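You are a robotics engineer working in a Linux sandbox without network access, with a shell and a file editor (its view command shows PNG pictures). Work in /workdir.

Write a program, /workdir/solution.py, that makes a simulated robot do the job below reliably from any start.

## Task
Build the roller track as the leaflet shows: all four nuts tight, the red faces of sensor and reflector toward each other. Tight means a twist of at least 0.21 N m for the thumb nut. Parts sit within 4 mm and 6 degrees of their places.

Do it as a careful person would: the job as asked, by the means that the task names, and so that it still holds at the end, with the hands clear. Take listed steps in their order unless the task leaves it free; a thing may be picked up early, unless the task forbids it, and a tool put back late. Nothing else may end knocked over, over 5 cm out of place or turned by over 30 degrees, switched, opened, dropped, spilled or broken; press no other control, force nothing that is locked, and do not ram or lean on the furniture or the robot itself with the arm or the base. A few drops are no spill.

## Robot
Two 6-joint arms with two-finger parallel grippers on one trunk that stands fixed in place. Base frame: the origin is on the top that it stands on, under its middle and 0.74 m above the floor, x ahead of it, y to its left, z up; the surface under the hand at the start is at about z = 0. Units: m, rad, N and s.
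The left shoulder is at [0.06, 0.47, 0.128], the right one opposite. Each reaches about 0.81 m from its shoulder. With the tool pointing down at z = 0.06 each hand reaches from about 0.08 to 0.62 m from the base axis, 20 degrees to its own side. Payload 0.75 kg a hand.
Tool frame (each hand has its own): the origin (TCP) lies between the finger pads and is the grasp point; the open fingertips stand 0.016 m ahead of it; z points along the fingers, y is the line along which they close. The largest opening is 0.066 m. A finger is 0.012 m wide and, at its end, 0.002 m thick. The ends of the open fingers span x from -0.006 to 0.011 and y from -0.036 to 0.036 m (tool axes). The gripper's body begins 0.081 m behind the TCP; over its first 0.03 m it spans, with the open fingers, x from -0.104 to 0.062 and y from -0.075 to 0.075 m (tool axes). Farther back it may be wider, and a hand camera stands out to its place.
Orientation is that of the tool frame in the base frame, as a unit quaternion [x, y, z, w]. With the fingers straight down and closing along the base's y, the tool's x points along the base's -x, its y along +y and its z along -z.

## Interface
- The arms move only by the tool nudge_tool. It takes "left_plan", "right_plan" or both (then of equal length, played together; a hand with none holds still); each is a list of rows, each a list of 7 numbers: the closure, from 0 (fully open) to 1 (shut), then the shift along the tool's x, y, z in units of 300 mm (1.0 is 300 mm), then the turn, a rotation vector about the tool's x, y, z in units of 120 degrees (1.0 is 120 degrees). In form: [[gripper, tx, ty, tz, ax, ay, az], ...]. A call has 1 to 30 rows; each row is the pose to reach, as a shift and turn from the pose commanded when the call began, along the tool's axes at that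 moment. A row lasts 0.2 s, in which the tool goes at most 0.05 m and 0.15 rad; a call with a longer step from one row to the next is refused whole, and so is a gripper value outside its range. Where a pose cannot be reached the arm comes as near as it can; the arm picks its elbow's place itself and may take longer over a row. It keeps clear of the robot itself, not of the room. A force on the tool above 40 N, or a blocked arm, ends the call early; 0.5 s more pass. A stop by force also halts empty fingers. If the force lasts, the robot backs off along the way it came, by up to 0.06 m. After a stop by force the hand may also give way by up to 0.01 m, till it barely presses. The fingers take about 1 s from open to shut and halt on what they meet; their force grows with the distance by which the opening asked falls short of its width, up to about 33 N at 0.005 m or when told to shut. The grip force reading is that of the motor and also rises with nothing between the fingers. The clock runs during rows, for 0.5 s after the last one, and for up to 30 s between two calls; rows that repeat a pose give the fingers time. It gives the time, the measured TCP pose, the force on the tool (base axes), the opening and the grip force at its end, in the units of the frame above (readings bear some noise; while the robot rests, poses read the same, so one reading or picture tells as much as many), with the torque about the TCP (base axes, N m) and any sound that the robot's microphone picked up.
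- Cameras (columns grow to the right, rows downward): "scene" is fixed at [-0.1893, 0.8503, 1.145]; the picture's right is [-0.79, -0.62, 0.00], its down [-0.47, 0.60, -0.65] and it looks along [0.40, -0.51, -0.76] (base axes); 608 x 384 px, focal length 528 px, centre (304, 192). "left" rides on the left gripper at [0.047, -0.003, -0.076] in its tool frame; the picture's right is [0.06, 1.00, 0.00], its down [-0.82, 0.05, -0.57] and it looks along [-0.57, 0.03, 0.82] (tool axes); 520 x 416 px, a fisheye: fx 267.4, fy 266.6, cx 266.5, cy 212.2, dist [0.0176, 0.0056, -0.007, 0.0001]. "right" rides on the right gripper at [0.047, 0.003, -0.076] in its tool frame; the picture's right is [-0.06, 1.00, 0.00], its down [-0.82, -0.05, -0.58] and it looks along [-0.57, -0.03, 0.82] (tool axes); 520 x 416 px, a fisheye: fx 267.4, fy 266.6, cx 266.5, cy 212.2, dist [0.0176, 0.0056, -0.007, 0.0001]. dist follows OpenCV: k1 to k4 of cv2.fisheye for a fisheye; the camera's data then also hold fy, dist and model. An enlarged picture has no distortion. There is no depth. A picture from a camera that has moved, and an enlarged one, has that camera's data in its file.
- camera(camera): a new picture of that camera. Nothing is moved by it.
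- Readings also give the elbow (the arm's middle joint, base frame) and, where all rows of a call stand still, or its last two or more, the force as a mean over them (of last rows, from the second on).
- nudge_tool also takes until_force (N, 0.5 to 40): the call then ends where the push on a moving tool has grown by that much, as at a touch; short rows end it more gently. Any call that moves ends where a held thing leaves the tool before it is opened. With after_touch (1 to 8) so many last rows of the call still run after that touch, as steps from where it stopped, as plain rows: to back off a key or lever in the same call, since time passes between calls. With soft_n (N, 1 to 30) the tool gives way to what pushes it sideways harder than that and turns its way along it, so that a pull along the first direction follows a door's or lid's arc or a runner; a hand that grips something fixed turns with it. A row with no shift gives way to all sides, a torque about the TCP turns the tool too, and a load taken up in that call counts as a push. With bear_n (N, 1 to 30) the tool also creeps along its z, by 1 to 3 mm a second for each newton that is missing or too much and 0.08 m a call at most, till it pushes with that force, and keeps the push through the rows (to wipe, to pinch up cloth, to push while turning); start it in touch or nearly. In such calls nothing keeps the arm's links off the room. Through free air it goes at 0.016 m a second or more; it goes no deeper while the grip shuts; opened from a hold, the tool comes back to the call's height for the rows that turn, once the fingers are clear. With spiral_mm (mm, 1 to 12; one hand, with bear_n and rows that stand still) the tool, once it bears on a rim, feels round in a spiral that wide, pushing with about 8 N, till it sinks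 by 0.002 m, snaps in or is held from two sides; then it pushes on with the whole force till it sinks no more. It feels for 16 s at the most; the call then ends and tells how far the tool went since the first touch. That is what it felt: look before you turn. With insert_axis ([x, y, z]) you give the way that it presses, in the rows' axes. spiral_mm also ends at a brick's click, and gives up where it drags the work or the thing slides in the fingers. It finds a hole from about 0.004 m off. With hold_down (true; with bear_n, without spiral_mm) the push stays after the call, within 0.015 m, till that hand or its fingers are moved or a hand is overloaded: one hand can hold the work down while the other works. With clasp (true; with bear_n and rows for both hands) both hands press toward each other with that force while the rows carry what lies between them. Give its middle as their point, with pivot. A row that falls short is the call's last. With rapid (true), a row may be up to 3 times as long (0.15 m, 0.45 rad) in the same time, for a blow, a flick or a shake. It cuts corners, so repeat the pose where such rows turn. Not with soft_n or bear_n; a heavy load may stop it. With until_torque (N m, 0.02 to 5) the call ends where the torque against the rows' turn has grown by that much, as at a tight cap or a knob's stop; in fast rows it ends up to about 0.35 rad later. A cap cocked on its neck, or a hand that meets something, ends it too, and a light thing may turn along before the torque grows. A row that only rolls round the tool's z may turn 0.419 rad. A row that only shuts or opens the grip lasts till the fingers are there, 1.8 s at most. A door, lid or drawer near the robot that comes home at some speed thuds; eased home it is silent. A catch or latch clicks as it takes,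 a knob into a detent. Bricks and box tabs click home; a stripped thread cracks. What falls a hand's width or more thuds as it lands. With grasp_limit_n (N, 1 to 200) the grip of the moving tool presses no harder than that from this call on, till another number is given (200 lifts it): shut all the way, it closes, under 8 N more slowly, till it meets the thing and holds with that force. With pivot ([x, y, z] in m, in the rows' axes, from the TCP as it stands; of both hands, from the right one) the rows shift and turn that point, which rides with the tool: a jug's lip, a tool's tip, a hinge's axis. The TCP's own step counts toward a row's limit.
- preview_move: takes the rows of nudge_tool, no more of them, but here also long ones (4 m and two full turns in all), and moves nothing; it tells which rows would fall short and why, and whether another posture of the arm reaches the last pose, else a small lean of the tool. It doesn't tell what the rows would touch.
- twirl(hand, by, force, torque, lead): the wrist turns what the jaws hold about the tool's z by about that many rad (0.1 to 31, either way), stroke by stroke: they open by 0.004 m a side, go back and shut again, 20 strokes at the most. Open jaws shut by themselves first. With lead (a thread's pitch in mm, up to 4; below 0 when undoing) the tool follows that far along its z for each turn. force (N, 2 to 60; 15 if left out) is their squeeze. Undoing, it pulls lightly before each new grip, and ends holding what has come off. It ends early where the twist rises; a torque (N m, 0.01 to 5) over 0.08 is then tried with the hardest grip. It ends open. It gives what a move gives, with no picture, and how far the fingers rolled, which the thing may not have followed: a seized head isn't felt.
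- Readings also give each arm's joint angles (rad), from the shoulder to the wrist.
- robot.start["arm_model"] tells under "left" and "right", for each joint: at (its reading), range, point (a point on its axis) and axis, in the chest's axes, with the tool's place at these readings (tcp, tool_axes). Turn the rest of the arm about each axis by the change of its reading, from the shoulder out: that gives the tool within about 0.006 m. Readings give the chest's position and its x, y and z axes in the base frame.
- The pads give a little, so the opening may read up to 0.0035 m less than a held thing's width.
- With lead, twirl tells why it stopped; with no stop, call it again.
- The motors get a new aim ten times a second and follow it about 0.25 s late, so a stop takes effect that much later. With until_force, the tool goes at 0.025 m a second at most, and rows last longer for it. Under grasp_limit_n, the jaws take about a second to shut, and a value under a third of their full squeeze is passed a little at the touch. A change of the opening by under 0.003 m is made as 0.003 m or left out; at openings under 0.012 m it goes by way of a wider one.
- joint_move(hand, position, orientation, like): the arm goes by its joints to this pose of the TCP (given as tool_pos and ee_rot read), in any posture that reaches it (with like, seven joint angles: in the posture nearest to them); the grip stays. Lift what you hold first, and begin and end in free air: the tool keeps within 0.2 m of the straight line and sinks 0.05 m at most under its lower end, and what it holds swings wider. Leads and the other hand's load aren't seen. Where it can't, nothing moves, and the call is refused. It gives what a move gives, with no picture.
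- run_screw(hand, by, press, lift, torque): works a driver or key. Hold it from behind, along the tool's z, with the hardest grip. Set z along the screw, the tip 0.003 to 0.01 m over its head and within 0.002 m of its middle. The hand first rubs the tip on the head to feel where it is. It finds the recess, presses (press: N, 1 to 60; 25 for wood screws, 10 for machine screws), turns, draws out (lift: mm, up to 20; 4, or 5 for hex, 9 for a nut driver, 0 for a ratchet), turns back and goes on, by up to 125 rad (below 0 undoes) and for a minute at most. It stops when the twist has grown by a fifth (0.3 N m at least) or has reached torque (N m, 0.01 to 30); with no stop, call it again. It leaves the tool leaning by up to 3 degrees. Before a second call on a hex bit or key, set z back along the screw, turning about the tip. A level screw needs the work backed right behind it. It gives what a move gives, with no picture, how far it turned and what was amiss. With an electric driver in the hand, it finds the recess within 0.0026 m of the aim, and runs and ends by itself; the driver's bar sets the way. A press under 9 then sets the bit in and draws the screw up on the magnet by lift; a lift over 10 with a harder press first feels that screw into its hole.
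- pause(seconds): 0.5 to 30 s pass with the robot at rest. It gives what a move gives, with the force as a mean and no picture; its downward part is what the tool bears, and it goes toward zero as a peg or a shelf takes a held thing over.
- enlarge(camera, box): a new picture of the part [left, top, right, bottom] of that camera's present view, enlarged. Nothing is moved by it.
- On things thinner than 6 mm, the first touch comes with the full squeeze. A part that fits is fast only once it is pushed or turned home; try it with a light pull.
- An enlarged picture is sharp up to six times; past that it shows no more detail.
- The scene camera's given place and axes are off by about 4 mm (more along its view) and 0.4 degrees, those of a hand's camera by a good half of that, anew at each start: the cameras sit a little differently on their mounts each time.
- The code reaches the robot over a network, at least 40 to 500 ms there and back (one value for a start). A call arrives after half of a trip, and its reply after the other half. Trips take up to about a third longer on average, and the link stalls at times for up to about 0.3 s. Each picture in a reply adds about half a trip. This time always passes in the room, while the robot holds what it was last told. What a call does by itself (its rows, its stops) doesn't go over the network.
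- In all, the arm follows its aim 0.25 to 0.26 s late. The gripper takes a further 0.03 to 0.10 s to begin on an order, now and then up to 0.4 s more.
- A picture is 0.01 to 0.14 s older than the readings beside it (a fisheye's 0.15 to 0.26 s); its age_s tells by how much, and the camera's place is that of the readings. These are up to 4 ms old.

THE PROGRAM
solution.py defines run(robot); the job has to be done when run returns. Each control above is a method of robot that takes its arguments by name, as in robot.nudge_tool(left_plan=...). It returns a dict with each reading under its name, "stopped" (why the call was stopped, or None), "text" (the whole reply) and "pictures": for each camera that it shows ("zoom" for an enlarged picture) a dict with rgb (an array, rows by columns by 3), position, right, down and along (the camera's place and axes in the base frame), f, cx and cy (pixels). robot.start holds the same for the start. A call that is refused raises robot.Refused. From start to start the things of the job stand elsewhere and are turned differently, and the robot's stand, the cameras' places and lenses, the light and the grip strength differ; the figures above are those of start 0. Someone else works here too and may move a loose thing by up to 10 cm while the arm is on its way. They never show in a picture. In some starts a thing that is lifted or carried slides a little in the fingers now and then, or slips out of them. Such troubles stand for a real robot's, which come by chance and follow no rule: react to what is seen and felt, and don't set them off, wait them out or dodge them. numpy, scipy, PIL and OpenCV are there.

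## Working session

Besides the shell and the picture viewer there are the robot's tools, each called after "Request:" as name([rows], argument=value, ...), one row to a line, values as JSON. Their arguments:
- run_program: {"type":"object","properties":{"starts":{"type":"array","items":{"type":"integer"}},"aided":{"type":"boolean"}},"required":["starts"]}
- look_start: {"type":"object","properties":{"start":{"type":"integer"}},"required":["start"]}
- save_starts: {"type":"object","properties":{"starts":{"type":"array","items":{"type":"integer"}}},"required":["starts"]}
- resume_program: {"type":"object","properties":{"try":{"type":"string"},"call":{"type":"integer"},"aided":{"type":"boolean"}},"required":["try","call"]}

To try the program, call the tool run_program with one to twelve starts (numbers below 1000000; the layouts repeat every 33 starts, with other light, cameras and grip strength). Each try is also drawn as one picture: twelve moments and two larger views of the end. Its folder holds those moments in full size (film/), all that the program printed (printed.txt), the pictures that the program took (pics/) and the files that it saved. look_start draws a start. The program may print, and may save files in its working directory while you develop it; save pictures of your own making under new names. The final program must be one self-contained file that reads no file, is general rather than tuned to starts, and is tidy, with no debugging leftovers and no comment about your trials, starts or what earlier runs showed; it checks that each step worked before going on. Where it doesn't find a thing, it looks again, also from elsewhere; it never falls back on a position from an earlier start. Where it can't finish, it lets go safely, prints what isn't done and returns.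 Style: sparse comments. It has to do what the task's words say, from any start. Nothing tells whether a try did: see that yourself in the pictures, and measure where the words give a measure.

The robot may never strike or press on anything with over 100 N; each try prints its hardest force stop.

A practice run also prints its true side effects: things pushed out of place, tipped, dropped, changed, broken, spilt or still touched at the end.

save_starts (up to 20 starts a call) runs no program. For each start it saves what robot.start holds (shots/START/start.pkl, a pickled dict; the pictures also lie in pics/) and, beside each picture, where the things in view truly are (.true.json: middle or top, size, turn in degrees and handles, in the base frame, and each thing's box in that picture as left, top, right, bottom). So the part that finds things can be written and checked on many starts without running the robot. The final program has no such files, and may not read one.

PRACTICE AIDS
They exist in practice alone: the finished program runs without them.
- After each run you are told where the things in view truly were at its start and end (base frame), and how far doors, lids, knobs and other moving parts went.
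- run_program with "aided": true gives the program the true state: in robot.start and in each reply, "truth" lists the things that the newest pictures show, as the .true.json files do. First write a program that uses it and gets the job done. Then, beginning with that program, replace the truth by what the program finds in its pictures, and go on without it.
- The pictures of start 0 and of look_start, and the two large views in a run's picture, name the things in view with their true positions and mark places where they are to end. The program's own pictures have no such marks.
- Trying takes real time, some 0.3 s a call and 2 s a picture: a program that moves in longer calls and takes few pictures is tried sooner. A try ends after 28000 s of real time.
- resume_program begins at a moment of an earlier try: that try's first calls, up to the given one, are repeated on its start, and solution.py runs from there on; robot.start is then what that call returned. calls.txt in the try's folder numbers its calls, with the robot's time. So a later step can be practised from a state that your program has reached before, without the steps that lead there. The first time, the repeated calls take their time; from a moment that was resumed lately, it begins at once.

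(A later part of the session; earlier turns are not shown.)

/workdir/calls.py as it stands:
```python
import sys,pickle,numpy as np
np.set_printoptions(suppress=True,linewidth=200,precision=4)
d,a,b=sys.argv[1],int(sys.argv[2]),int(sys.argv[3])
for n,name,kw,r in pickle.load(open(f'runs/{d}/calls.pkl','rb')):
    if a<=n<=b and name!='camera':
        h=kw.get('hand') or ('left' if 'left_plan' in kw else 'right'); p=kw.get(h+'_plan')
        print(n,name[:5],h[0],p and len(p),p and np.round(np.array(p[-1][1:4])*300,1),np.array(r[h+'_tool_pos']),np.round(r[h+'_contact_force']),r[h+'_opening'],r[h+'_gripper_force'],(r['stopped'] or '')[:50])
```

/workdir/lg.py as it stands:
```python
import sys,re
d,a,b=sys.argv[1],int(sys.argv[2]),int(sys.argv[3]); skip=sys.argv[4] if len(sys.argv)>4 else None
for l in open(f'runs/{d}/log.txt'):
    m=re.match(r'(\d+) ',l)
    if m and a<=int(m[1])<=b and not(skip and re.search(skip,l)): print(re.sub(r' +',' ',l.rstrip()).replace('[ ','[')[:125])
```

Request:
run_program(starts=[71,72,73,74,75,76,77,78,79,80,81,82])

```text
start 71: the program ran to its end; ended at 3925 s after 1695 calls; force stops 0; side effects: none; picture: runs/047_start71/film.png
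truly, at the start (base frame, m): slotted rail middle [0.357, 0.042, 0.02], turned 4.0 degrees; guide strip middle [0.36, 0.179, 0.008], turned -178.0 degrees; slotted rail middle [0.393, 0.102, 0.02], turned -2.0 degrees; guide strip middle [0.197, 0.273, 0.008], turned -11.0 degrees; plain roller middle [0.308, -0.558, 0.024], turned -97.0 degrees; plain roller middle [0.309, -0.712, 0.014], turned 66.0 degrees; plain roller middle [0.275, -0.128, 0.026], turned 123.0 degrees; brake roller middle [0.319, -0.463, 0.024], turned -97.0 degrees; plain roller middle [0.367, -0.266, 0.026], turned 103.0 degrees; light sensor middle [0.38, 0.272, 0.038], turned -107.0 degrees; reflector middle [0.657, 0.197, 0.038], turned 87.0 degrees; end stop middle [0.479, 0.275, 0.031], turned 141.0 degrees; thumb nut middle [0.524, -0.469, 0.009], turned -173.0 degrees; thumb nut middle [0.486, -0.615, 0.009], turned 125.0 degrees; thumb nut middle [0.585, -0.474, 0.009], turned 60.0 degrees; thumb nut middle [0.65, -0.555, 0.009], turned 57.0 degrees
truly, at the end (base frame, m): slotted rail middle [0.438, -0.152, 0.032], turned 90.0 degrees; guide strip middle [0.262, -0.153, 0.06], turned 90.0 degrees; slotted rail middle [0.262, -0.152, 0.032], turned -90.0 degrees; guide strip middle [0.439, -0.153, 0.06], turned -90.0 degrees; plain roller middle [0.349, -0.056, 0.042], turned -90.0 degrees; plain roller middle [0.35, -0.104, 0.042], turned -90.0 degrees; plain roller middle [0.349, -0.153, 0.042], turned 90.0 degrees; brake roller middle [0.351, -0.2, 0.042], turned 90.0 degrees; plain roller middle [0.351, -0.248, 0.042], turned -90.0 degrees; light sensor middle [0.438, -0.33, 0.05], turned -90.0 degrees; reflector middle [0.262, -0.33, 0.05], turned -89.0 degrees; end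 stop middle [0.351, -0.359, 0.043], turned 90.0 degrees; thumb nut middle [0.262, -0.277, 0.077], turned 73.0 degrees; thumb nut middle [0.438, -0.027, 0.077], turned 130.0 degrees; thumb nut middle [0.438, -0.277, 0.077], turned -139.0 degrees; thumb nut middle [0.262, -0.027, 0.077], turned 103.0 degrees
[] 8
calls 1695 pics 397 t 3924.6 real 4227 cpu 289

start 72: the program ran to its end; ended at 2436 s after 1091 calls; force stops 0; side effects: none; picture: runs/047_start72/film.png
truly, at the start (base frame, m): slotted rail middle [0.355, 0.154, 0.02], turned 0.0 degrees; guide strip middle [0.402, 0.242, 0.008], turned 1.0 degrees; slotted rail middle [0.444, 0.203, 0.02], turned -179.0 degrees; guide strip middle [0.372, 0.287, 0.008], turned -1.0 degrees; plain roller middle [0.3, -0.452, 0.024], turned -93.0 degrees; plain roller middle [0.232, -0.615, 0.014], turned 82.0 degrees; plain roller middle [0.595, -0.376, 0.014], turned -87.0 degrees; brake roller middle [0.305, -0.356, 0.024], turned -93.0 degrees; plain roller middle [0.302, -0.404, 0.024], turned -93.0 degrees; light sensor middle [0.497, 0.369, 0.038], turned -102.0 degrees; reflector middle [0.403, 0.378, 0.038], turned -139.0 degrees; end stop middle [0.316, 0.356, 0.031], turned 71.0 degrees; thumb nut middle [0.607, -0.47, 0.009], turned -127.0 degrees; thumb nut middle [0.477, -0.222, 0.009], turned -97.0 degrees; thumb nut middle [0.507, -0.441, 0.009], turned -5.0 degrees; roller cradle middle [0.302, -0.404, 0.014], turned -93.0 degrees
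truly, at the end (base frame, m): slotted rail middle [0.262, -0.053, 0.032], turned -90.0 degrees; guide strip middle [0.262, -0.053, 0.06], turned -90.0 degrees; slotted rail middle [0.438, -0.053, 0.032], turned 90.0 degrees; guide strip middle [0.438, -0.052, 0.06], turned 90.0 degrees; plain roller middle [0.35, -0.004, 0.042], turned -90.0 degrees; plain roller middle [0.349, 0.043, 0.042], turned 90.0 degrees; plain roller middle [0.35, -0.148, 0.042], turned -90.0 degrees; brake roller middle [0.349, -0.101, 0.042], turned 90.0 degrees; plain roller middle [0.349, -0.052, 0.042], turned -90.0 degrees; light sensor middle [0.438, -0.23, 0.05], turned -89.0 degrees; reflector middle [0.262, -0.231, 0.05], turned -90.0 degrees; end stop middle [0.35, -0.26, 0.043], turned -90.0 degrees; thumb nut middle [0.262, 0.073, 0.077], turned -45.0 degrees; thumb nut middle [0.262, -0.177, 0.077], turned 135.0 degrees; thumb nut middle [0.438, -0.177, 0.077], turned 75.0 degrees; thumb nut middle [0.438, 0.072, 0.077], turned -14.0 degrees
[] 0
calls 1091 pics 215 t 2435.9 real 2777 cpu 184

start 73: the program ran to its end; ended at 2426 s after 1148 calls; force stops 0; side effects: none; picture: runs/047_start73/film.png
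truly, at the start (base frame, m): slotted rail middle [0.346, 0.017, 0.02], turned -3.0 degrees; guide strip middle [0.377, 0.144, 0.008], turned 5.0 degrees; slotted rail middle [0.273, 0.087, 0.02], turned 3.0 degrees; guide strip middle [0.352, 0.227, 0.008], turned 4.0 degrees; plain roller middle [0.327, -0.555, 0.024], turned -93.0 degrees; plain roller middle [0.617, -0.621, 0.014], turned 16.0 degrees; plain roller middle [0.288, -0.183, 0.026], turned -133.0 degrees; brake roller middle [0.332, -0.459, 0.024], turned -93.0 degrees; plain roller middle [0.329, -0.507, 0.024], turned -93.0 degrees; light sensor middle [0.476, -0.124, 0.038], turned 141.0 degrees; reflector middle [0.637, 0.087, 0.038], turned -22.0 degrees; end stop middle [0.122, 0.261, 0.031], turned -17.0 degrees; thumb nut middle [0.486, -0.632, 0.009], turned -41.0 degrees; thumb nut middle [0.131, -0.295, 0.009], turned -83.0 degrees; thumb nut middle [0.508, -0.701, 0.009], turned -5.0 degrees; thumb nut middle [0.473, -0.526, 0.009], turned -80.0 degrees
truly, at the end (base frame, m): slotted rail middle [0.438, -0.152, 0.032], turned 90.0 degrees; guide strip middle [0.262, -0.152, 0.06], turned -90.0 degrees; slotted rail middle [0.262, -0.153, 0.032], turned -90.0 degrees; guide strip middle [0.439, -0.153, 0.06], turned 90.0 degrees; plain roller middle [0.349, -0.057, 0.042], turned -90.0 degrees; plain roller middle [0.35, -0.248, 0.042], turned -90.0 degrees; plain roller middle [0.351, -0.152, 0.042], turned 90.0 degrees; brake roller middle [0.35, -0.2, 0.042], turned 90.0 degrees; plain roller middle [0.35, -0.105, 0.042], turned 90.0 degrees; light sensor middle [0.438, -0.33, 0.05], turned -90.0 degrees; reflector middle [0.262, -0.331, 0.05], turned -90.0 degrees; end stop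 middle [0.351, -0.359, 0.043], turned -90.0 degrees; thumb nut middle [0.262, -0.027, 0.077], turned 106.0 degrees; thumb nut middle [0.438, -0.027, 0.077], turned 14.0 degrees; thumb nut middle [0.262, -0.277, 0.077], turned -39.0 degrees; thumb nut middle [0.438, -0.277, 0.077], turned -45.0 degrees
[] 0
calls 1148 pics 210 t 2426.0 real 2796 cpu 157

start 74: the program ran to its end; ended at 2569 s after 1166 calls; force stops 0; side effects: none; picture: runs/047_start74/film.png
truly, at the start (base frame, m): slotted rail middle [0.403, 0.252, 0.02], turned 178.0 degrees; guide strip middle [0.403, 0.358, 0.008], turned -1.0 degrees; slotted rail middle [0.372, 0.303, 0.02], turned 0.0 degrees; guide strip middle [0.382, 0.413, 0.008], turned 4.0 degrees; plain roller middle [0.305, -0.364, 0.024], turned -94.0 degrees; plain roller middle [0.302, -0.411, 0.024], turned -94.0 degrees; plain roller middle [0.331, -0.047, 0.026], turned 167.0 degrees; brake roller middle [0.334, -0.23, 0.02], turned 124.0 degrees; plain roller middle [0.328, -0.52, 0.014], turned -128.0 degrees; light sensor middle [0.492, 0.47, 0.038], turned 133.0 degrees; reflector middle [0.505, 0.546, 0.038], turned -76.0 degrees; end stop middle [0.223, 0.472, 0.031], turned -78.0 degrees; thumb nut middle [0.538, -0.268, 0.009], turned -65.0 degrees; thumb nut middle [0.634, -0.268, 0.009], turned -71.0 degrees; thumb nut middle [0.464, -0.267, 0.009], turned -20.0 degrees; thumb nut middle [0.471, -0.441, 0.009], turned -106.0 degrees
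truly, at the end (base frame, m): slotted rail middle [0.438, 0.047, 0.032], turned 90.0 degrees; guide strip middle [0.438, 0.047, 0.06], turned 90.0 degrees; slotted rail middle [0.262, 0.048, 0.032], turned -90.0 degrees; guide strip middle [0.262, 0.047, 0.06], turned -90.0 degrees; plain roller middle [0.349, 0.048, 0.042], turned -90.0 degrees; plain roller middle [0.349, -0.048, 0.042], turned -90.0 degrees; plain roller middle [0.349, 0.143, 0.042], turned 90.0 degrees; brake roller middle [0.349, 0.0, 0.042], turned 90.0 degrees; plain roller middle [0.351, 0.095, 0.042], turned 90.0 degrees; light sensor middle [0.438, -0.13, 0.05], turned -90.0 degrees; reflector middle [0.262, -0.131, 0.05], turned -90.0 degrees; end stop middle [0.35, -0.16, 0.043], turned -90.0 degrees; thumb nut middle [0.262, 0.173, 0.077], turned -138.0 degrees; thumb nut middle [0.262, -0.077, 0.077], turned -106.0 degrees; thumb nut middle [0.438, 0.173, 0.077], turned -75.0 degrees; thumb nut middle [0.438, -0.077, 0.077], turned -50.0 degrees
[] 1
calls 1166 pics 221 t 2569.2 real 2917 cpu 172

start 75: the program ran to its end; ended at 2975 s after 1338 calls; force stops 1, the hardest at 40 N; side effects: none; picture: runs/047_start75/film.png
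truly, at the start (base frame, m): slotted rail middle [0.124, -0.219, 0.02], turned 52.0 degrees; guide strip middle [0.326, 0.045, 0.008], turned 3.0 degrees; slotted rail middle [0.412, -0.005, 0.02], turned -2.0 degrees; guide strip middle [0.382, 0.097, 0.008], turned 0.0 degrees; plain roller middle [0.333, -0.676, 0.024], turned -90.0 degrees; plain roller middle [0.333, -0.724, 0.024], turned -90.0 degrees; plain roller middle [0.333, -0.532, 0.024], turned -90.0 degrees; brake roller middle [0.333, -0.58, 0.024], turned -90.0 degrees; plain roller middle [0.373, -0.418, 0.026], turned 146.0 degrees; light sensor middle [0.379, 0.152, 0.038], turned 14.0 degrees; reflector middle [0.698, 0.057, 0.038], turned 49.0 degrees; end stop middle [0.128, 0.159, 0.031], turned -122.0 degrees; thumb nut middle [0.207, -0.398, 0.009], turned -106.0 degrees; thumb nut middle [0.418, -0.809, 0.009], turned 62.0 degrees; thumb nut middle [0.557, -0.705, 0.009], turned -124.0 degrees; thumb nut middle [0.492, -0.604, 0.009], turned -99.0 degrees
truly, at the end (base frame, m): slotted rail middle [0.439, -0.252, 0.032], turned -90.0 degrees; guide strip middle [0.439, -0.253, 0.06], turned -90.0 degrees; slotted rail middle [0.262, -0.252, 0.032], turned 90.0 degrees; guide strip middle [0.262, -0.252, 0.06], turned 90.0 degrees; plain roller middle [0.349, -0.252, 0.042], turned -90.0 degrees; plain roller middle [0.349, -0.204, 0.042], turned -90.0 degrees; plain roller middle [0.349, -0.347, 0.042], turned -90.0 degrees; brake roller middle [0.35, -0.3, 0.042], turned -90.0 degrees; plain roller middle [0.35, -0.156, 0.042], turned 90.0 degrees; light sensor middle [0.439, -0.431, 0.05], turned -90.0 degrees; reflector middle [0.262, -0.431, 0.05], turned -90.0 degrees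; end stop middle [0.351, -0.459, 0.043], turned -89.0 degrees; thumb nut middle [0.262, -0.127, 0.077], turned -74.0 degrees; thumb nut middle [0.438, -0.127, 0.077], turned 164.0 degrees; thumb nut middle [0.262, -0.377, 0.077], turned 130.0 degrees; thumb nut middle [0.438, -0.377, 0.077], turned -111.0 degrees
[] 2
calls 1338 pics 240 t 2975.1 real 3194 cpu 211

start 76: the program ran to its end; ended at 3118 s after 1319 calls; force stops 0; side effects: none; picture: runs/047_start76/film.png
truly, at the start (base frame, m): slotted rail middle [0.297, 0.198, 0.02], turned 2.0 degrees; guide strip middle [0.39, 0.313, 0.008], turned 2.0 degrees; slotted rail middle [0.308, 0.249, 0.02], turned -1.0 degrees; guide strip middle [0.433, 0.356, 0.008], turned 1.0 degrees; plain roller middle [0.613, -0.383, 0.014], turned -150.0 degrees; plain roller middle [0.273, -0.501, 0.024], turned -85.0 degrees; plain roller middle [0.256, -0.31, 0.024], turned -85.0 degrees; brake roller middle [0.351, -0.091, 0.026], turned -50.0 degrees; plain roller middle [0.264, -0.406, 0.024], turned -85.0 degrees; light sensor middle [0.102, 0.293, 0.038], turned 102.0 degrees; reflector middle [0.629, 0.22, 0.038], turned -176.0 degrees; end stop middle [0.326, 0.406, 0.031], turned -87.0 degrees; thumb nut middle [0.294, -0.597, 0.009], turned -162.0 degrees; thumb nut middle [0.471, -0.128, 0.009], turned -129.0 degrees; thumb nut middle [0.458, -0.402, 0.009], turned 36.0 degrees; thumb nut middle [0.497, -0.521, 0.009], turned -24.0 degrees
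truly, at the end (base frame, m): slotted rail middle [0.438, -0.003, 0.032], turned -90.0 degrees; guide strip middle [0.262, -0.003, 0.06], turned -90.0 degrees; slotted rail middle [0.262, -0.002, 0.032], turned -90.0 degrees; guide strip middle [0.438, -0.003, 0.06], turned 90.0 degrees; plain roller middle [0.351, -0.098, 0.042], turned 90.0 degrees; plain roller middle [0.35, 0.046, 0.042], turned -90.0 degrees; plain roller middle [0.35, 0.094, 0.042], turned -90.0 degrees; brake roller middle [0.349, -0.051, 0.042], turned -90.0 degrees; plain roller middle [0.349, -0.002, 0.042], turned -90.0 degrees; light sensor middle [0.438, -0.18, 0.05], turned -89.0 degrees; reflector middle [0.262, -0.181, 0.05], turned -89.0 degrees; end stop middle [0.35, -0.21, 0.043], turned -90.0 degrees; thumb nut middle [0.262, 0.123, 0.077], turned 165.0 degrees; thumb nut middle [0.262, -0.127, 0.077], turned 139.0 degrees; thumb nut middle [0.438, 0.123, 0.077], turned -18.0 degrees; thumb nut middle [0.438, -0.127, 0.077], turned 14.0 degrees
[] 2
calls 1319 pics 231 t 3117.6 real 3363 cpu 209

start 77: the program ran to its end; ended at 2390 s after 1241 calls; force stops 0; side effects: none; picture: runs/047_start77/film.png
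truly, at the start (base frame, m): slotted rail middle [0.337, 0.134, 0.02], turned -12.0 degrees; guide strip middle [0.373, 0.261, 0.008], turned 3.0 degrees; slotted rail middle [0.381, 0.2, 0.02], turned -1.0 degrees; guide strip middle [0.264, 0.342, 0.008], turned -1.0 degrees; plain roller middle [0.206, -0.622, 0.014], turned -101.0 degrees; plain roller middle [0.287, -0.528, 0.024], turned -91.0 degrees; plain roller middle [0.29, -0.336, 0.024], turned -91.0 degrees; brake roller middle [0.289, -0.384, 0.024], turned -91.0 degrees; plain roller middle [0.334, -0.191, 0.026], turned 60.0 degrees; light sensor middle [0.433, 0.411, 0.038], turned 169.0 degrees; reflector middle [0.513, 0.123, 0.038], turned 160.0 degrees; end stop middle [0.573, 0.362, 0.031], turned -31.0 degrees; thumb nut middle [0.602, -0.433, 0.009], turned 159.0 degrees; thumb nut middle [0.498, -0.471, 0.009], turned -179.0 degrees; thumb nut middle [0.454, -0.622, 0.009], turned -146.0 degrees; thumb nut middle [0.562, -0.542, 0.009], turned 6.0 degrees
truly, at the end (base frame, m): slotted rail middle [0.262, -0.053, 0.032], turned -90.0 degrees; guide strip middle [0.262, -0.052, 0.06], turned 90.0 degrees; slotted rail middle [0.438, -0.053, 0.032], turned -90.0 degrees; guide strip middle [0.438, -0.053, 0.06], turned 90.0 degrees; plain roller middle [0.35, -0.149, 0.042], turned 90.0 degrees; plain roller middle [0.349, -0.004, 0.042], turned -90.0 degrees; plain roller middle [0.35, -0.053, 0.042], turned -90.0 degrees; brake roller middle [0.348, -0.101, 0.042], turned -90.0 degrees; plain roller middle [0.35, 0.043, 0.042], turned 90.0 degrees; light sensor middle [0.438, -0.23, 0.05], turned -90.0 degrees; reflector middle [0.262, -0.23, 0.05], turned -90.0 degrees; end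 stop middle [0.35, -0.259, 0.043], turned -90.0 degrees; thumb nut middle [0.262, -0.178, 0.077], turned 133.0 degrees; thumb nut middle [0.438, 0.073, 0.077], turned 160.0 degrees; thumb nut middle [0.438, -0.177, 0.077], turned -102.0 degrees; thumb nut middle [0.262, 0.072, 0.077], turned 135.0 degrees
[] 1
calls 1241 pics 222 t 2390.4 real 2773 cpu 162

start 78: the program ran to its end; ended at 2212 s after 1041 calls; force stops 0; side effects: none; picture: runs/047_start78/film.png
truly, at the start (base frame, m): slotted rail middle [0.32, 0.223, 0.02], turned -5.0 degrees; guide strip middle [0.35, 0.351, 0.008], turned 2.0 degrees; slotted rail middle [0.42, 0.308, 0.02], turned 1.0 degrees; guide strip middle [0.382, 0.399, 0.008], turned -1.0 degrees; plain roller middle [0.344, -0.409, 0.024], turned -90.0 degrees; plain roller middle [0.344, -0.457, 0.024], turned -90.0 degrees; plain roller middle [0.345, -0.265, 0.024], turned -90.0 degrees; brake roller middle [0.344, -0.313, 0.024], turned -90.0 degrees; plain roller middle [0.335, -0.072, 0.026], turned 149.0 degrees; light sensor middle [0.56, 0.382, 0.038], turned 79.0 degrees; reflector middle [0.218, 0.377, 0.038], turned -138.0 degrees; end stop middle [0.382, 0.458, 0.031], turned 74.0 degrees; thumb nut middle [0.473, -0.276, 0.009], turned -178.0 degrees; thumb nut middle [0.594, -0.325, 0.009], turned 118.0 degrees; thumb nut middle [0.535, -0.436, 0.009], turned 73.0 degrees; thumb nut middle [0.203, -0.523, 0.009], turned -110.0 degrees
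truly, at the end (base frame, m): slotted rail middle [0.438, 0.048, 0.032], turned -90.0 degrees; guide strip middle [0.438, 0.047, 0.06], turned 90.0 degrees; slotted rail middle [0.262, 0.047, 0.032], turned -90.0 degrees; guide strip middle [0.262, 0.048, 0.06], turned -90.0 degrees; plain roller middle [0.349, -0.048, 0.042], turned -90.0 degrees; plain roller middle [0.349, 0.048, 0.042], turned -90.0 degrees; plain roller middle [0.35, 0.096, 0.042], turned -90.0 degrees; brake roller middle [0.349, 0.0, 0.042], turned -90.0 degrees; plain roller middle [0.35, 0.144, 0.042], turned 90.0 degrees; light sensor middle [0.438, -0.131, 0.05], turned -90.0 degrees; reflector middle [0.262, -0.13, 0.05], turned -90.0 degrees; end stop middle [0.35, -0.159, 0.043], turned -90.0 degrees; thumb nut middle [0.438, -0.077, 0.077], turned -109.0 degrees; thumb nut middle [0.262, -0.077, 0.077], turned 74.0 degrees; thumb nut middle [0.438, 0.173, 0.077], turned 134.0 degrees; thumb nut middle [0.262, 0.173, 0.077], turned 164.0 degrees
[] 0
calls 1041 pics 200 t 2211.9 real 2551 cpu 159

start 79: the program ran to its end; ended at 2685 s after 1281 calls; force stops 0; side effects: none; picture: runs/047_start79/film.png
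truly, at the start (base frame, m): slotted rail middle [0.309, 0.222, 0.02], turned -4.0 degrees; guide strip middle [0.375, 0.354, 0.008], turned -2.0 degrees; slotted rail middle [0.306, 0.298, 0.02], turned -3.0 degrees; guide strip middle [0.651, 0.384, 0.008], turned 106.0 degrees; plain roller middle [0.315, -0.074, 0.026], turned 148.0 degrees; plain roller middle [0.333, -0.435, 0.024], turned -98.0 degrees; plain roller middle [0.359, -0.245, 0.024], turned -98.0 degrees; brake roller middle [0.353, -0.292, 0.024], turned -98.0 degrees; plain roller middle [0.278, -0.53, 0.014], turned 95.0 degrees; light sensor middle [0.425, 0.493, 0.038], turned 75.0 degrees; reflector middle [0.492, 0.161, 0.038], turned -111.0 degrees; end stop middle [0.305, 0.453, 0.031], turned -161.0 degrees; thumb nut middle [0.64, -0.251, 0.009], turned 174.0 degrees; thumb nut middle [0.498, -0.273, 0.009], turned 116.0 degrees; thumb nut middle [0.645, -0.313, 0.009], turned -169.0 degrees; thumb nut middle [0.53, -0.477, 0.009], turned -71.0 degrees
truly, at the end (base frame, m): slotted rail middle [0.262, 0.048, 0.032], turned -90.0 degrees; guide strip middle [0.438, 0.047, 0.06], turned 90.0 degrees; slotted rail middle [0.438, 0.048, 0.032], turned -90.0 degrees; guide strip middle [0.262, 0.047, 0.06], turned 90.0 degrees; plain roller middle [0.351, 0.144, 0.042], turned 90.0 degrees; plain roller middle [0.35, 0.096, 0.042], turned -90.0 degrees; plain roller middle [0.349, 0.048, 0.042], turned -90.0 degrees; brake roller middle [0.35, -0.001, 0.042], turned -90.0 degrees; plain roller middle [0.348, -0.048, 0.042], turned 90.0 degrees; light sensor middle [0.438, -0.131, 0.05], turned -90.0 degrees; reflector middle [0.262, -0.131, 0.05], turned -90.0 degrees; end stop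 middle [0.35, -0.159, 0.043], turned 90.0 degrees; thumb nut middle [0.262, -0.077, 0.077], turned 134.0 degrees; thumb nut middle [0.438, 0.173, 0.077], turned 44.0 degrees; thumb nut middle [0.262, 0.173, 0.077], turned 105.0 degrees; thumb nut middle [0.438, -0.077, 0.077], turned 62.0 degrees
[] 4
calls 1281 pics 246 t 2685.1 real 3072 cpu 240

start 80: the program ran to its end; ended at 2514 s after 1244 calls; force stops 0; side effects: none; picture: runs/047_start80/film.png
truly, at the start (base frame, m): slotted rail middle [0.367, 0.197, 0.02], turned 4.0 degrees; guide strip middle [0.333, 0.301, 0.008], turned -3.0 degrees; slotted rail middle [0.37, 0.249, 0.02], turned 1.0 degrees; guide strip middle [0.318, 0.376, 0.008], turned 4.0 degrees; plain roller middle [0.375, -0.548, 0.014], turned 84.0 degrees; plain roller middle [0.306, -0.459, 0.024], turned -92.0 degrees; plain roller middle [0.355, -0.032, 0.026], turned 144.0 degrees; brake roller middle [0.312, -0.315, 0.024], turned -92.0 degrees; plain roller middle [0.31, -0.363, 0.024], turned -92.0 degrees; light sensor middle [0.658, 0.251, 0.038], turned 174.0 degrees; reflector middle [0.584, 0.28, 0.038], turned -69.0 degrees; end stop middle [0.533, 0.465, 0.031], turned 7.0 degrees; thumb nut middle [0.591, -0.429, 0.009], turned -56.0 degrees; thumb nut middle [0.484, -0.07, 0.009], turned 156.0 degrees; thumb nut middle [0.449, -0.323, 0.009], turned -163.0 degrees; thumb nut middle [0.568, -0.372, 0.009], turned -102.0 degrees
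truly, at the end (base frame, m): slotted rail middle [0.438, -0.003, 0.032], turned -90.0 degrees; guide strip middle [0.438, -0.003, 0.06], turned -90.0 degrees; slotted rail middle [0.262, -0.003, 0.032], turned -90.0 degrees; guide strip middle [0.262, -0.002, 0.06], turned -90.0 degrees; plain roller middle [0.349, -0.002, 0.042], turned 90.0 degrees; plain roller middle [0.35, 0.046, 0.042], turned -90.0 degrees; plain roller middle [0.349, 0.093, 0.042], turned -90.0 degrees; brake roller middle [0.349, -0.051, 0.042], turned 90.0 degrees; plain roller middle [0.35, -0.099, 0.042], turned 90.0 degrees; light sensor middle [0.438, -0.18, 0.05], turned -89.0 degrees; reflector middle [0.262, -0.18, 0.05], turned -90.0 degrees; end stop middle [0.35, -0.209, 0.043], turned -90.0 degrees; thumb nut middle [0.262, -0.127, 0.077], turned -15.0 degrees; thumb nut middle [0.438, 0.123, 0.077], turned 134.0 degrees; thumb nut middle [0.262, 0.123, 0.077], turned 105.0 degrees; thumb nut middle [0.438, -0.127, 0.077], turned -108.0 degrees
[] 0
calls 1244 pics 213 t 2513.7 real 2895 cpu 161

start 81: the program ran to its end; ended at 2242 s after 1112 calls; force stops 0; side effects: none; picture: runs/047_start81/film.png
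truly, at the start (base frame, m): slotted rail middle [0.327, 0.233, 0.02], turned 2.0 degrees; guide strip middle [0.34, 0.333, 0.008], turned 0.0 degrees; slotted rail middle [0.317, 0.291, 0.02], turned 3.0 degrees; guide strip middle [0.328, 0.393, 0.008], turned 3.0 degrees; plain roller middle [0.285, -0.37, 0.024], turned -101.0 degrees; plain roller middle [0.277, -0.417, 0.024], turned -101.0 degrees; plain roller middle [0.45, 0.08, 0.026], turned -32.0 degrees; brake roller middle [0.305, -0.542, 0.014], turned -83.0 degrees; plain roller middle [0.294, -0.323, 0.024], turned -101.0 degrees; light sensor middle [0.524, 0.547, 0.038], turned 154.0 degrees; reflector middle [0.532, 0.471, 0.038], turned -60.0 degrees; end stop middle [0.275, 0.477, 0.031], turned -119.0 degrees; thumb nut middle [0.474, -0.115, 0.009], turned -5.0 degrees; thumb nut middle [0.537, -0.292, 0.009], turned -12.0 degrees; thumb nut middle [0.474, -0.47, 0.009], turned -125.0 degrees; thumb nut middle [0.595, -0.464, 0.009], turned -67.0 degrees
truly, at the end (base frame, m): slotted rail middle [0.438, 0.047, 0.032], turned 90.0 degrees; guide strip middle [0.438, 0.047, 0.06], turned 90.0 degrees; slotted rail middle [0.262, 0.047, 0.032], turned -90.0 degrees; guide strip middle [0.261, 0.048, 0.06], turned -90.0 degrees; plain roller middle [0.349, 0.047, 0.042], turned -90.0 degrees; plain roller middle [0.351, -0.048, 0.042], turned -90.0 degrees; plain roller middle [0.35, 0.143, 0.042], turned 90.0 degrees; brake roller middle [0.35, -0.001, 0.042], turned 90.0 degrees; plain roller middle [0.35, 0.095, 0.042], turned 90.0 degrees; light sensor middle [0.438, -0.13, 0.05], turned -90.0 degrees; reflector middle [0.262, -0.13, 0.05], turned -90.0 degrees; end stop middle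 [0.35, -0.159, 0.043], turned 90.0 degrees; thumb nut middle [0.438, 0.173, 0.077], turned -73.0 degrees; thumb nut middle [0.438, -0.078, 0.077], turned 73.0 degrees; thumb nut middle [0.262, 0.173, 0.077], turned 162.0 degrees; thumb nut middle [0.262, -0.077, 0.077], turned -12.0 degrees
[] 1
calls 1112 pics 222 t 2242.1 real 2646 cpu 177

start 82: the program ran to its end; ended at 2264 s after 1071 calls; force stops 0; side effects: none; picture: runs/047_start82/film.png
truly, at the start (base frame, m): slotted rail middle [0.307, 0.13, 0.02], turned -10.0 degrees; guide strip middle [0.322, 0.247, 0.008], turned 5.0 degrees; slotted rail middle [0.33, 0.197, 0.02], turned 0.0 degrees; guide strip middle [0.286, 0.303, 0.008], turned -3.0 degrees; plain roller middle [0.279, -0.461, 0.024], turned -78.0 degrees; plain roller middle [0.289, -0.508, 0.024], turned -78.0 degrees; plain roller middle [0.274, -0.186, 0.026], turned -43.0 degrees; brake roller middle [0.389, -0.621, 0.014], turned 68.0 degrees; plain roller middle [0.269, -0.414, 0.024], turned -78.0 degrees; light sensor middle [0.517, 0.193, 0.038], turned -180.0 degrees; reflector middle [0.462, 0.353, 0.038], turned -104.0 degrees; end stop middle [0.275, 0.373, 0.031], turned -69.0 degrees; thumb nut middle [0.423, -0.165, 0.009], turned -173.0 degrees; thumb nut middle [0.47, -0.359, 0.009], turned -175.0 degrees; thumb nut middle [0.469, -0.453, 0.009], turned -72.0 degrees; thumb nut middle [0.234, -0.599, 0.009], turned -103.0 degrees
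truly, at the end (base frame, m): slotted rail middle [0.388, -0.053, 0.032], turned 90.0 degrees; guide strip middle [0.388, -0.053, 0.06], turned 90.0 degrees; slotted rail middle [0.212, -0.053, 0.032], turned -90.0 degrees; guide strip middle [0.212, -0.053, 0.06], turned 90.0 degrees; plain roller middle [0.299, -0.052, 0.042], turned -90.0 degrees; plain roller middle [0.298, -0.005, 0.042], turned -90.0 degrees; plain roller middle [0.3, -0.149, 0.042], turned -90.0 degrees; brake roller middle [0.3, -0.1, 0.042], turned -90.0 degrees; plain roller middle [0.298, 0.044, 0.042], turned -90.0 degrees; light sensor middle [0.388, -0.231, 0.05], turned -90.0 degrees; reflector middle [0.212, -0.231, 0.05], turned -89.0 degrees; end stop middle [0.3, -0.26, 0.043], turned -90.0 degrees; thumb nut middle [0.388, 0.073, 0.077], turned -106.0 degrees; thumb nut middle [0.212, -0.177, 0.077], turned 75.0 degrees; thumb nut middle [0.388, -0.178, 0.077], turned -47.0 degrees; thumb nut middle [0.212, 0.073, 0.077], turned -72.0 degrees
[] 0
calls 1071 pics 208 t 2263.6 real 2637 cpu 131
```

```bash
cd /workdir; grep FAILED runs/047*/log.txt | cut -c1-200
```

```text
runs/047_start71/log.txt:433 FAILED the nut has slipped
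runs/047_start71/log.txt:447 FAILED the right arm fell short
runs/047_start71/log.txt:924 FAILED a nut was not in sight
runs/047_start71/log.txt:994 FAILED a nut was not in sight
runs/047_start71/log.txt:1066 FAILED a nut was not in sight
runs/047_start71/log.txt:1133 FAILED a nut was not in sight
runs/047_start71/log.txt:1198 FAILED a nut was not in sight
runs/047_start71/log.txt:1209 FAILED a nut was not in sight
runs/047_start74/log.txt:208 FAILED the roller is not where it should be
runs/047_start75/log.txt:405 FAILED the strip is not where it should be
runs/047_start75/log.txt:429 FAILED the strip lies on another side than it seemed
runs/047_start76/log.txt:910 FAILED a move was refused: row 1 steps farther than a row can; nothing moved
runs/047_start76/log.txt:922 FAILED the nut can't be gripped as planned
runs/047_start77/log.txt:59 FAILED the roller is not where it should be
runs/047_start79/log.txt:119 FAILED the left arm was stopped: stopped in row 4 (left hand): the held thing left the tool; the commanded pose is now the measured one
runs/047_start79/log.txt:138 FAILED the left arm was stopped: stopped in row 6 (left hand): the held thing left the tool; the commanded pose is now the measured one
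runs/047_start79/log.txt:322 FAILED the right arm was stopped: stopped in row 4 (right hand): the held thing left the tool; the commanded pose is now the measured one
runs/047_start79/log.txt:1233 FAILED the reflector is not where it should be
runs/047_start81/log.txt:80 FAILED the roller is not where it should be
```

```bash
cd /workdir && python lg.py 047_start71 405 560 | cut -c1-220 | head -70; echo ......; python lg.py 047_start71 1190 1260 | cut -c1-220 | head -40
```

```text
408 confirm strip 130 0.93 0.93 False [0.5 -0.8 -0. -0.2 -0.6 -0.1]
408 == right nut -> nut 1 2.2 tilt 16
410 refine nut 55 0.87 0.87 [-0.2 0.6 1.2 0.1 0. -21.8]
412 refine nut 52 0.75 0.75 [-1.5 -0.3 1.5 -0.1 -0. -14. ]
415 grip [0.6 0.2 -1.2 1.6 1.5 -0.2] [0.8 0.8 -0.2 0. -2.8 -1.3] 0.0307
418 in hand nut 48 0.72 [-0.1 -0.6 0.6 -1. -7.1 0.3]
421 in hand nut 48 0.92 [0. 0.1 0.8 -0.8 -17.8 1.1]
421 plate 62 0.94 [-0.3 0.2 0.5]
425 above [-0.5 -0.1 0.9 -0.5 -0.1 1. ]
427 in hand nut 48 0.79 [-0. 0.3 0.6 -0.7 -17.5 0.2]
427 plate 58 0.8 [-0.2 -0. 0.6]
427 level 0.005 [-0.4 0.3 1.2 -0.4 0.2 1.1] [9.7 7.7 9.8]
429 pull up [-1.7 0.1 7.2] [-10.4 -15.6 -18.9]
431 in hand nut 47 0.85 SLID [1.4 -0. -6.5 -5.5 -44.5 4.9]
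431 plate 58 0.89 [-0.4 -0.1 0.4]
432 ! nudge_tool stopped in row 4 (right hand): the held thing left the tool; the commanded pose is now the measured one
432 above [-5.5 -8. 11.5 -5.5 -7.6 11.8]
433 FAILED the nut has slipped
447 FAILED the right arm fell short
447 == right nut -> nut 1 2.4 tilt 16
449 refine nut 52 0.86 0.86 [-0.7 0.4 1.1 0.1 0.1 -16.9]
451 refine nut 52 0.81 0.81 [-0.4 -1.3 1.4 0. -0. -3.8]
454 grip [-2.3 0.9 -1.5 1.6 3.5 -1.4] [-3.1 1. -0.8 -0.1 -2.6 -1.1] 0.0307
457 in hand nut 46 0.77 [-0.4 -0.5 0.3 5.2 -3. -0.3]
460 in hand nut 46 0.64 [-0.3 -0. 0. 10.6 -7. -0.1]
460 plate 58 0.85 [-0.3 0.2 0.5]
464 above [3.6 -4.2 11.7 3.6 -3.9 11.1]
466 in hand nut 46 0.7 SLID [-1.6 -2.2 7.3 13.8 -6.2 -1.1]
466 plate 60 0.89 [-0.5 0. 0.5]
466 level 0.005 [2.7 -5.9 20. 2.7 -5.6 19.4] [-2.5 -7.6 18.4]
468 pull up [-2.1 1.2 10.6] [4.5 6.1 -3.5]
470 in hand nut 46 0.68 [-0.1 -0.2 -0.1 -6.9 4. -0.1]
470 plate 58 0.87 [-0.3 0.2 0.5]
474 above [1.4 -0.2 14.9 1.4 -0. 14.4]
476 in hand nut 46 0.67 [-0. -0.2 -0.1 -9. 7.5 -0.3]
476 plate 52 0.83 [-0.1 -0. 0.3]
476 level 0.005 [3. 1.7 20. 3. 1.9 19.2] [-13.6 -17.1 22.1]
478 pull up [-1.4 0.4 10.5] [2. 1.7 -6.7]
480 in hand nut 46 0.7 [-0. -0.1 0.1 -14.6 8.7 -0.4]
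480 plate 57 0.87 [-0.3 0.3 0.5]
484 above [1. -0.4 14.6 1. -0.3 13.9]
486 in hand nut 46 0.67 [0.2 -0.2 0.1 -9.6 7.2 -0.1]
486 plate 52 0.83 [-0.1 0.1 0.3]
486 level 0.005 [1.9 1.2 19.9 2. 1.3 19. ] [-9.2 -13.4 20. ]
488 pull up [-1. 1.2 11.3] [5.2 7.1 -4.7]
490 in hand nut 46 0.66 [-0.1 -0.1 -0. -11.7 6.4 -0.4]
490 plate 57 0.86 [-0.4 0.2 0.3]
494 above [1.4 -1.8 14.7 1.5 -1.7 14.1]
496 in hand nut 46 0.65 [-0.1 -0.1 -0.2 -10.6 5.2 -0.5]
496 plate 53 0.85 [-0.3 -0.1 0.3]
496 level 0.005 [2.6 0.5 19.6 2.7 0.6 18.7] [0.9 -2.9 26.2]
498 pull up [-0.2 0.2 11.5] [2.5 2.9 -6.2]
500 in hand nut 46 0.66 [0.1 -0.1 -0.1 -10. 6.3 -0. ]
500 plate 57 0.85 [-0.2 0.2 0.4]
504 above [-2. -1.8 14.1 -2. -1.8 13.7]
506 in hand nut 45 0.14 [-0.2 -0.1 -0.2 0.1 -0.7 0.4]
506 plate 56 0.82 [0. 0.2 0.3]
506 level 0.005 [-0. 0.7 7.6 -0. 0.5 7.1] [-8.2 -11.4 14.2]
508 pull up [-0.4 -0.2 0.5] [9.2 11.2 -18.6]
512 confirm nut 58 0.32 0.34 False [-0.3 0.2 0.1 0.1 0. 530.8]
514 confirm nut 54 0.4 0.41 False [-0.3 -0. -0. 0. 0.1 498.3]
514 screw right tilt 22 span 2.0
516 refine nut 56 0.3 0.3 [-0. 0.1 0.4 0.1 -0. 528.5]
516 wide 57 0.28 [-1.4 -2.7 -0. 0. 0.1 -161.3]
520 stroke 2.0 0.01 0.03 [-6.6 -13.1 -5.4] [0.8 0.5 -0.7]
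524 stroke 2.0 -0.02 0.0302 [-11.3 -17.7 -0.2] [-2.3 1. 0.6]
528 stroke 2.0 -0.01 0.0304 [-11.2 -18.2 -2.6] [-2. 1.1 0. ]
532 stroke 2.01 -0.05 0.0305 [-11.3 -18.4 -1.5] [-0.5 0.5 0.4]
536 stroke 2.0 -0.06 0.0307 [-10.2 -18.2 -1.2] [-0.2 0.7 -0. ]
540 stroke 2.0 -0.02 0.0307 [-9.6 -16.4 -3.7] [-1.2 0.8 -0.9]
......
1194 candidates nut 0:0.40(0.554,0.643,0.009) 0:0.34(0.439,0.359,0.009) 0:0.32(0.246,-0.397,0.015) 0:0.31(0.710,-0.802,0.009)
1198 candidates nut
1198 candidates nut 0:0.40(0.554,0.643,0.009) 0:0.34(0.439,0.359,0.009) 0:0.32(0.246,-0.397,0.015) 0:0.31(0.710,-0.802,0.009)
1198 FAILED a nut was not in sight
1205 candidates nut raised 0:0.70(0.438,-0.026,0.095) 0:0.36(0.444,-0.274,0.065)
1209 candidates nut raised 0:0.66(0.445,-0.007,0.065) 0:0.63(0.438,-0.027,0.097)
1209 found nut 0 [0.438 -0.027 0.097] 0.63 [0.01 -0. ]
1209 FAILED a nut was not in sight
1209 == right nut -> [0.177 -0.249] 1.4 tilt 16
1211 refine nut 55 0.72 0.72 [-1.3 -1.2 1.2 -0. 7.6 2.1]
1213 refine nut 52 0.68 0.68 [-0. -0.4 0.4 -7.6 3.9 -3.8]
1216 grip [0.4 -2.6 1.2 3.2 0.8 3.8] [0.5 -3.3 2.2 8.2 0.1 4.5] 0.0307
1219 in hand nut 49 0.68 [0.3 0.2 -0.3 -0.6 0.2 1. ]
1221 in hand nut 49 0.96 [0.2 0.8 -0.4 4.4 -3.4 1.5]
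1223 in hand nut 49 0.78 [0.3 0.1 -0.3 8.9 -4.3 1.4]
1227 == right nut -> nut 4 0.0 tilt 0
1229 refine nut 58 0.87 0.87 [0.9 2.6 1.3 0.2 0. 24.2]
1231 refine nut 58 0.82 0.82 [-0.8 -0.3 1.4 -0. 0.1 -0.3]
1234 grip [0.8 0.6 -0.9 3.4 3.2 5.4] [1.3 0.2 0.4 4.2 -2.2 -0.3] 0.0307
1237 in hand nut 46 0.76 [0.4 -0.3 0.3 0.3 2.5 0.6]
1240 in hand nut 46 0.72 [0.1 -0. 0.1 0. -4.4 0.3]
1240 plate 88 0.91 [0.3 0. -0. ]
1244 above [-0.3 1. 3.4 -0.3 1. 3.3]
1246 in hand nut 46 0.7 [-0.5 -0.1 0.3 -0.6 9.3 0.8]
1246 plate 81 0.92 [0.2 0.1 -0.1]
1246 level 0.005 [1. 1.2 4.8 1. 1.1 4.9] [0.3 0.5 13.6]
1248 pull up [0.3 0.5 9.2] [1.8 1.3 -7.8]
1251 in hand nut 46 0.67 SLID [-2.2 -0.2 1.3 -3.6 176.4 24.1]
1251 plate 91 0.92 [0.1 0. -0. ]
1255 above [-0.7 -0.1 3.8 -0.7 -0.1 3.9]
1257 in hand nut 46 0.6 [-0.3 0. 0.1 0.4 -2.8 -1.4]
1257 plate 89 0.95 [0.2 0.2 0. ]
1257 level 0.005 [-1.7 -0.2 2. -1.7 -0.1 2. ] [-3.9 -3.6 14.5]
1259 pull up [-0.1 -0.5 2.3] [5.7 4.6 -23.2]
```

```bash
cd /workdir && python lg.py 047_start76 890 950 | cut -c1-220 | head -50; python calls.py 047_start76 905 924 | cut -c1-260; echo; grep -n "! " runs/047_start75/log.txt | grep -v torque | cut -c1-250
```

```text
892 in hand nut 48 0.22 [-0.2 0.3 0.2 -0.2 6.2 0.1]
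892 plate 52 0.96 [-0.4 0. 0. ]
896 above [2.7 2.7 7.6 2.7 2.9 8. ]
898 in hand nut 50 0.24 [0.4 -0.3 -0.1 0.5 -2.3 -0.2]
898 plate 47 0.97 [-0.3 0. -0.1]
898 level 0.005 [-4.2 0.5 7.2 -4.2 0.4 8.1] [1.5 4.5 15.2]
900 pull up [-0.9 0.6 8.2] [3.1 3.8 -4.2]
903 in hand nut 49 0.2 [-0.1 0. -0. -0.2 -1.4 -0.2]
903 plate 51 0.97 [-0.4 0. -0. ]
907 above [9.6 3.8 5.8 9.6 4.2 5.8]
909 in hand nut 52 0.64 SLID [5.6 -0.2 -1.9 -4.1 -636.2 -17.1]
909 plate 62 0.65 [-0.1 -0. -0.4]
909 level 0.005 [13.4 3.8 15.9 19.1 4.6 -1.3] [-3.4 -14.7 30.1]
910 FAILED a move was refused: row 1 steps farther than a row can; nothing moved
914 in hand nut 52 0.54 [-0.2 -0.1 0.9 -2.2 1.5 -0.2]
916 in hand nut 52 0.35 [-0.4 0.2 1.1 -0. -0.7 -0.8]
920 == right nut -> nut 4 2.0 tilt 0
922 refine nut 60 0.53 0.53 [2. 2.3 0.5 0.2 -0.2 -100.3]
922 FAILED the nut can't be gripped as planned
922 == right nut -> nut 4 3.3 tilt 8
924 refine nut 55 0.61 0.61 [0.4 0.3 0.6 0.1 -0. -33.9]
926 refine nut 55 0.51 0.51 [0.4 -0.7 0.9 0.1 -0. 3. ]
929 grip [0.3 -1.7 -2.8 4.4 2.6 0.3] [0.3 -1.6 -2.3 3.7 2.3 -3.4] 0.0312
932 in hand nut 48 0.46 [0.4 -0.1 0.1 -0.8 3.7 0.1]
935 in hand nut 49 0.5 [0.7 -0.4 -0.3 0. 2.4 0.6]
935 plate 50 0.99 [-0.3 -0. -0.2]
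939 above [0.5 -1.5 2.3 0.5 -1.5 2.4]
941 in hand nut 47 0.54 [0.4 -0.3 -0.2 -0.3 -5.5 0.4]
941 plate 49 0.97 [-0.1 0.1 -0. ]
941 level 0.005 [-2.2 -0.3 5.4 -2.2 -0.4 5.6] [-1.8 -2.5 10. ]
943 pull up [-1.4 -0.9 8.6] [0. 1. -7.1]
946 in hand nut 48 0.73 SLID [1.9 -0.8 0.4 -11.4 -87.3 -39.8]
946 plate 52 0.97 [-0.1 0. -0.2]
950 above [0.4 -0.4 2.4 0.4 -0.5 2.4]
905 nudge r 4 [-0.   1.6  4.5] [ 0.2617 -0.136   0.1108] [0. 0. 4.] 0.0299 32.6 
906 nudge r 3 [-0.1  1.   3.5] [ 0.2625 -0.1367  0.1088] [ 1. -2. 12.] 0.0299 33.2 
907 nudge r 4 [-0.8  1.8  3.2] [ 0.2633 -0.1376  0.108 ] [-2. -9. 13.] 0.0299 32.9 
908 nudge r 5 [0.  1.9 9.8] [ 0.264  -0.1387  0.106 ] [ -3. -15.  30.] 0.0299 33.2 
911 nudge r 4 [ -2.5  -8.3 -45. ] [ 0.2634 -0.1389  0.1262] [ 2.  2. -6.] 0.0299 32.5 
912 nudge r 4 [ -2.8   0.7 -20.1] [ 0.2627 -0.139   0.1449] [ 0.  1. -6.] 0.0299 33.0 
913 nudge r 17 [  -3.8 -206.8   23.3] [ 0.4683 -0.1303  0.1306] [-16. -11.  -5.] 0.0299 32.7 
915 nudge r 6 [10.1  8.4 85.7] [ 0.4684 -0.1268  0.0468] [-6. -4.  1.] 0.0299 33.2 
917 nudge r 5 [ 5.9  6.3 10.9] [ 0.4711 -0.1295  0.0372] [2. 2. 4.] 0.0299 32.7 
918 nudge r 2 [0. 0. 0.] [ 0.4707 -0.1296  0.0368] [-5. -3. -1.] 0.0437 0.0 
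919 nudge r 3 [ -4.3  -9.5 -46.8] [ 0.4703 -0.1297  0.0649] [ 2.  0. -6.] 0.0437 0.1 
920 nudge r 5 [-13.3 -10.2 -70.4] [ 0.4694 -0.1302  0.1372] [ 1.  2. -6.] 0.0658 0.1 
921 nudge r 4 [ 0.8 -1.5  8.6] [ 0.4691 -0.1251  0.1341] [15. 13.  3.] 0.0658 0.2 
923 nudge r 4 [ 7.9  2.5 16.4] [ 0.4769 -0.1306  0.1288] [-11.  -8.  -2.] 0.0658 0.0 

333:457 ! nudge_tool stopped in row 6 (right hand): the force on the tool passed its limit at 40 N (the readings are from after the stop); the commanded pose is now the measured one
```

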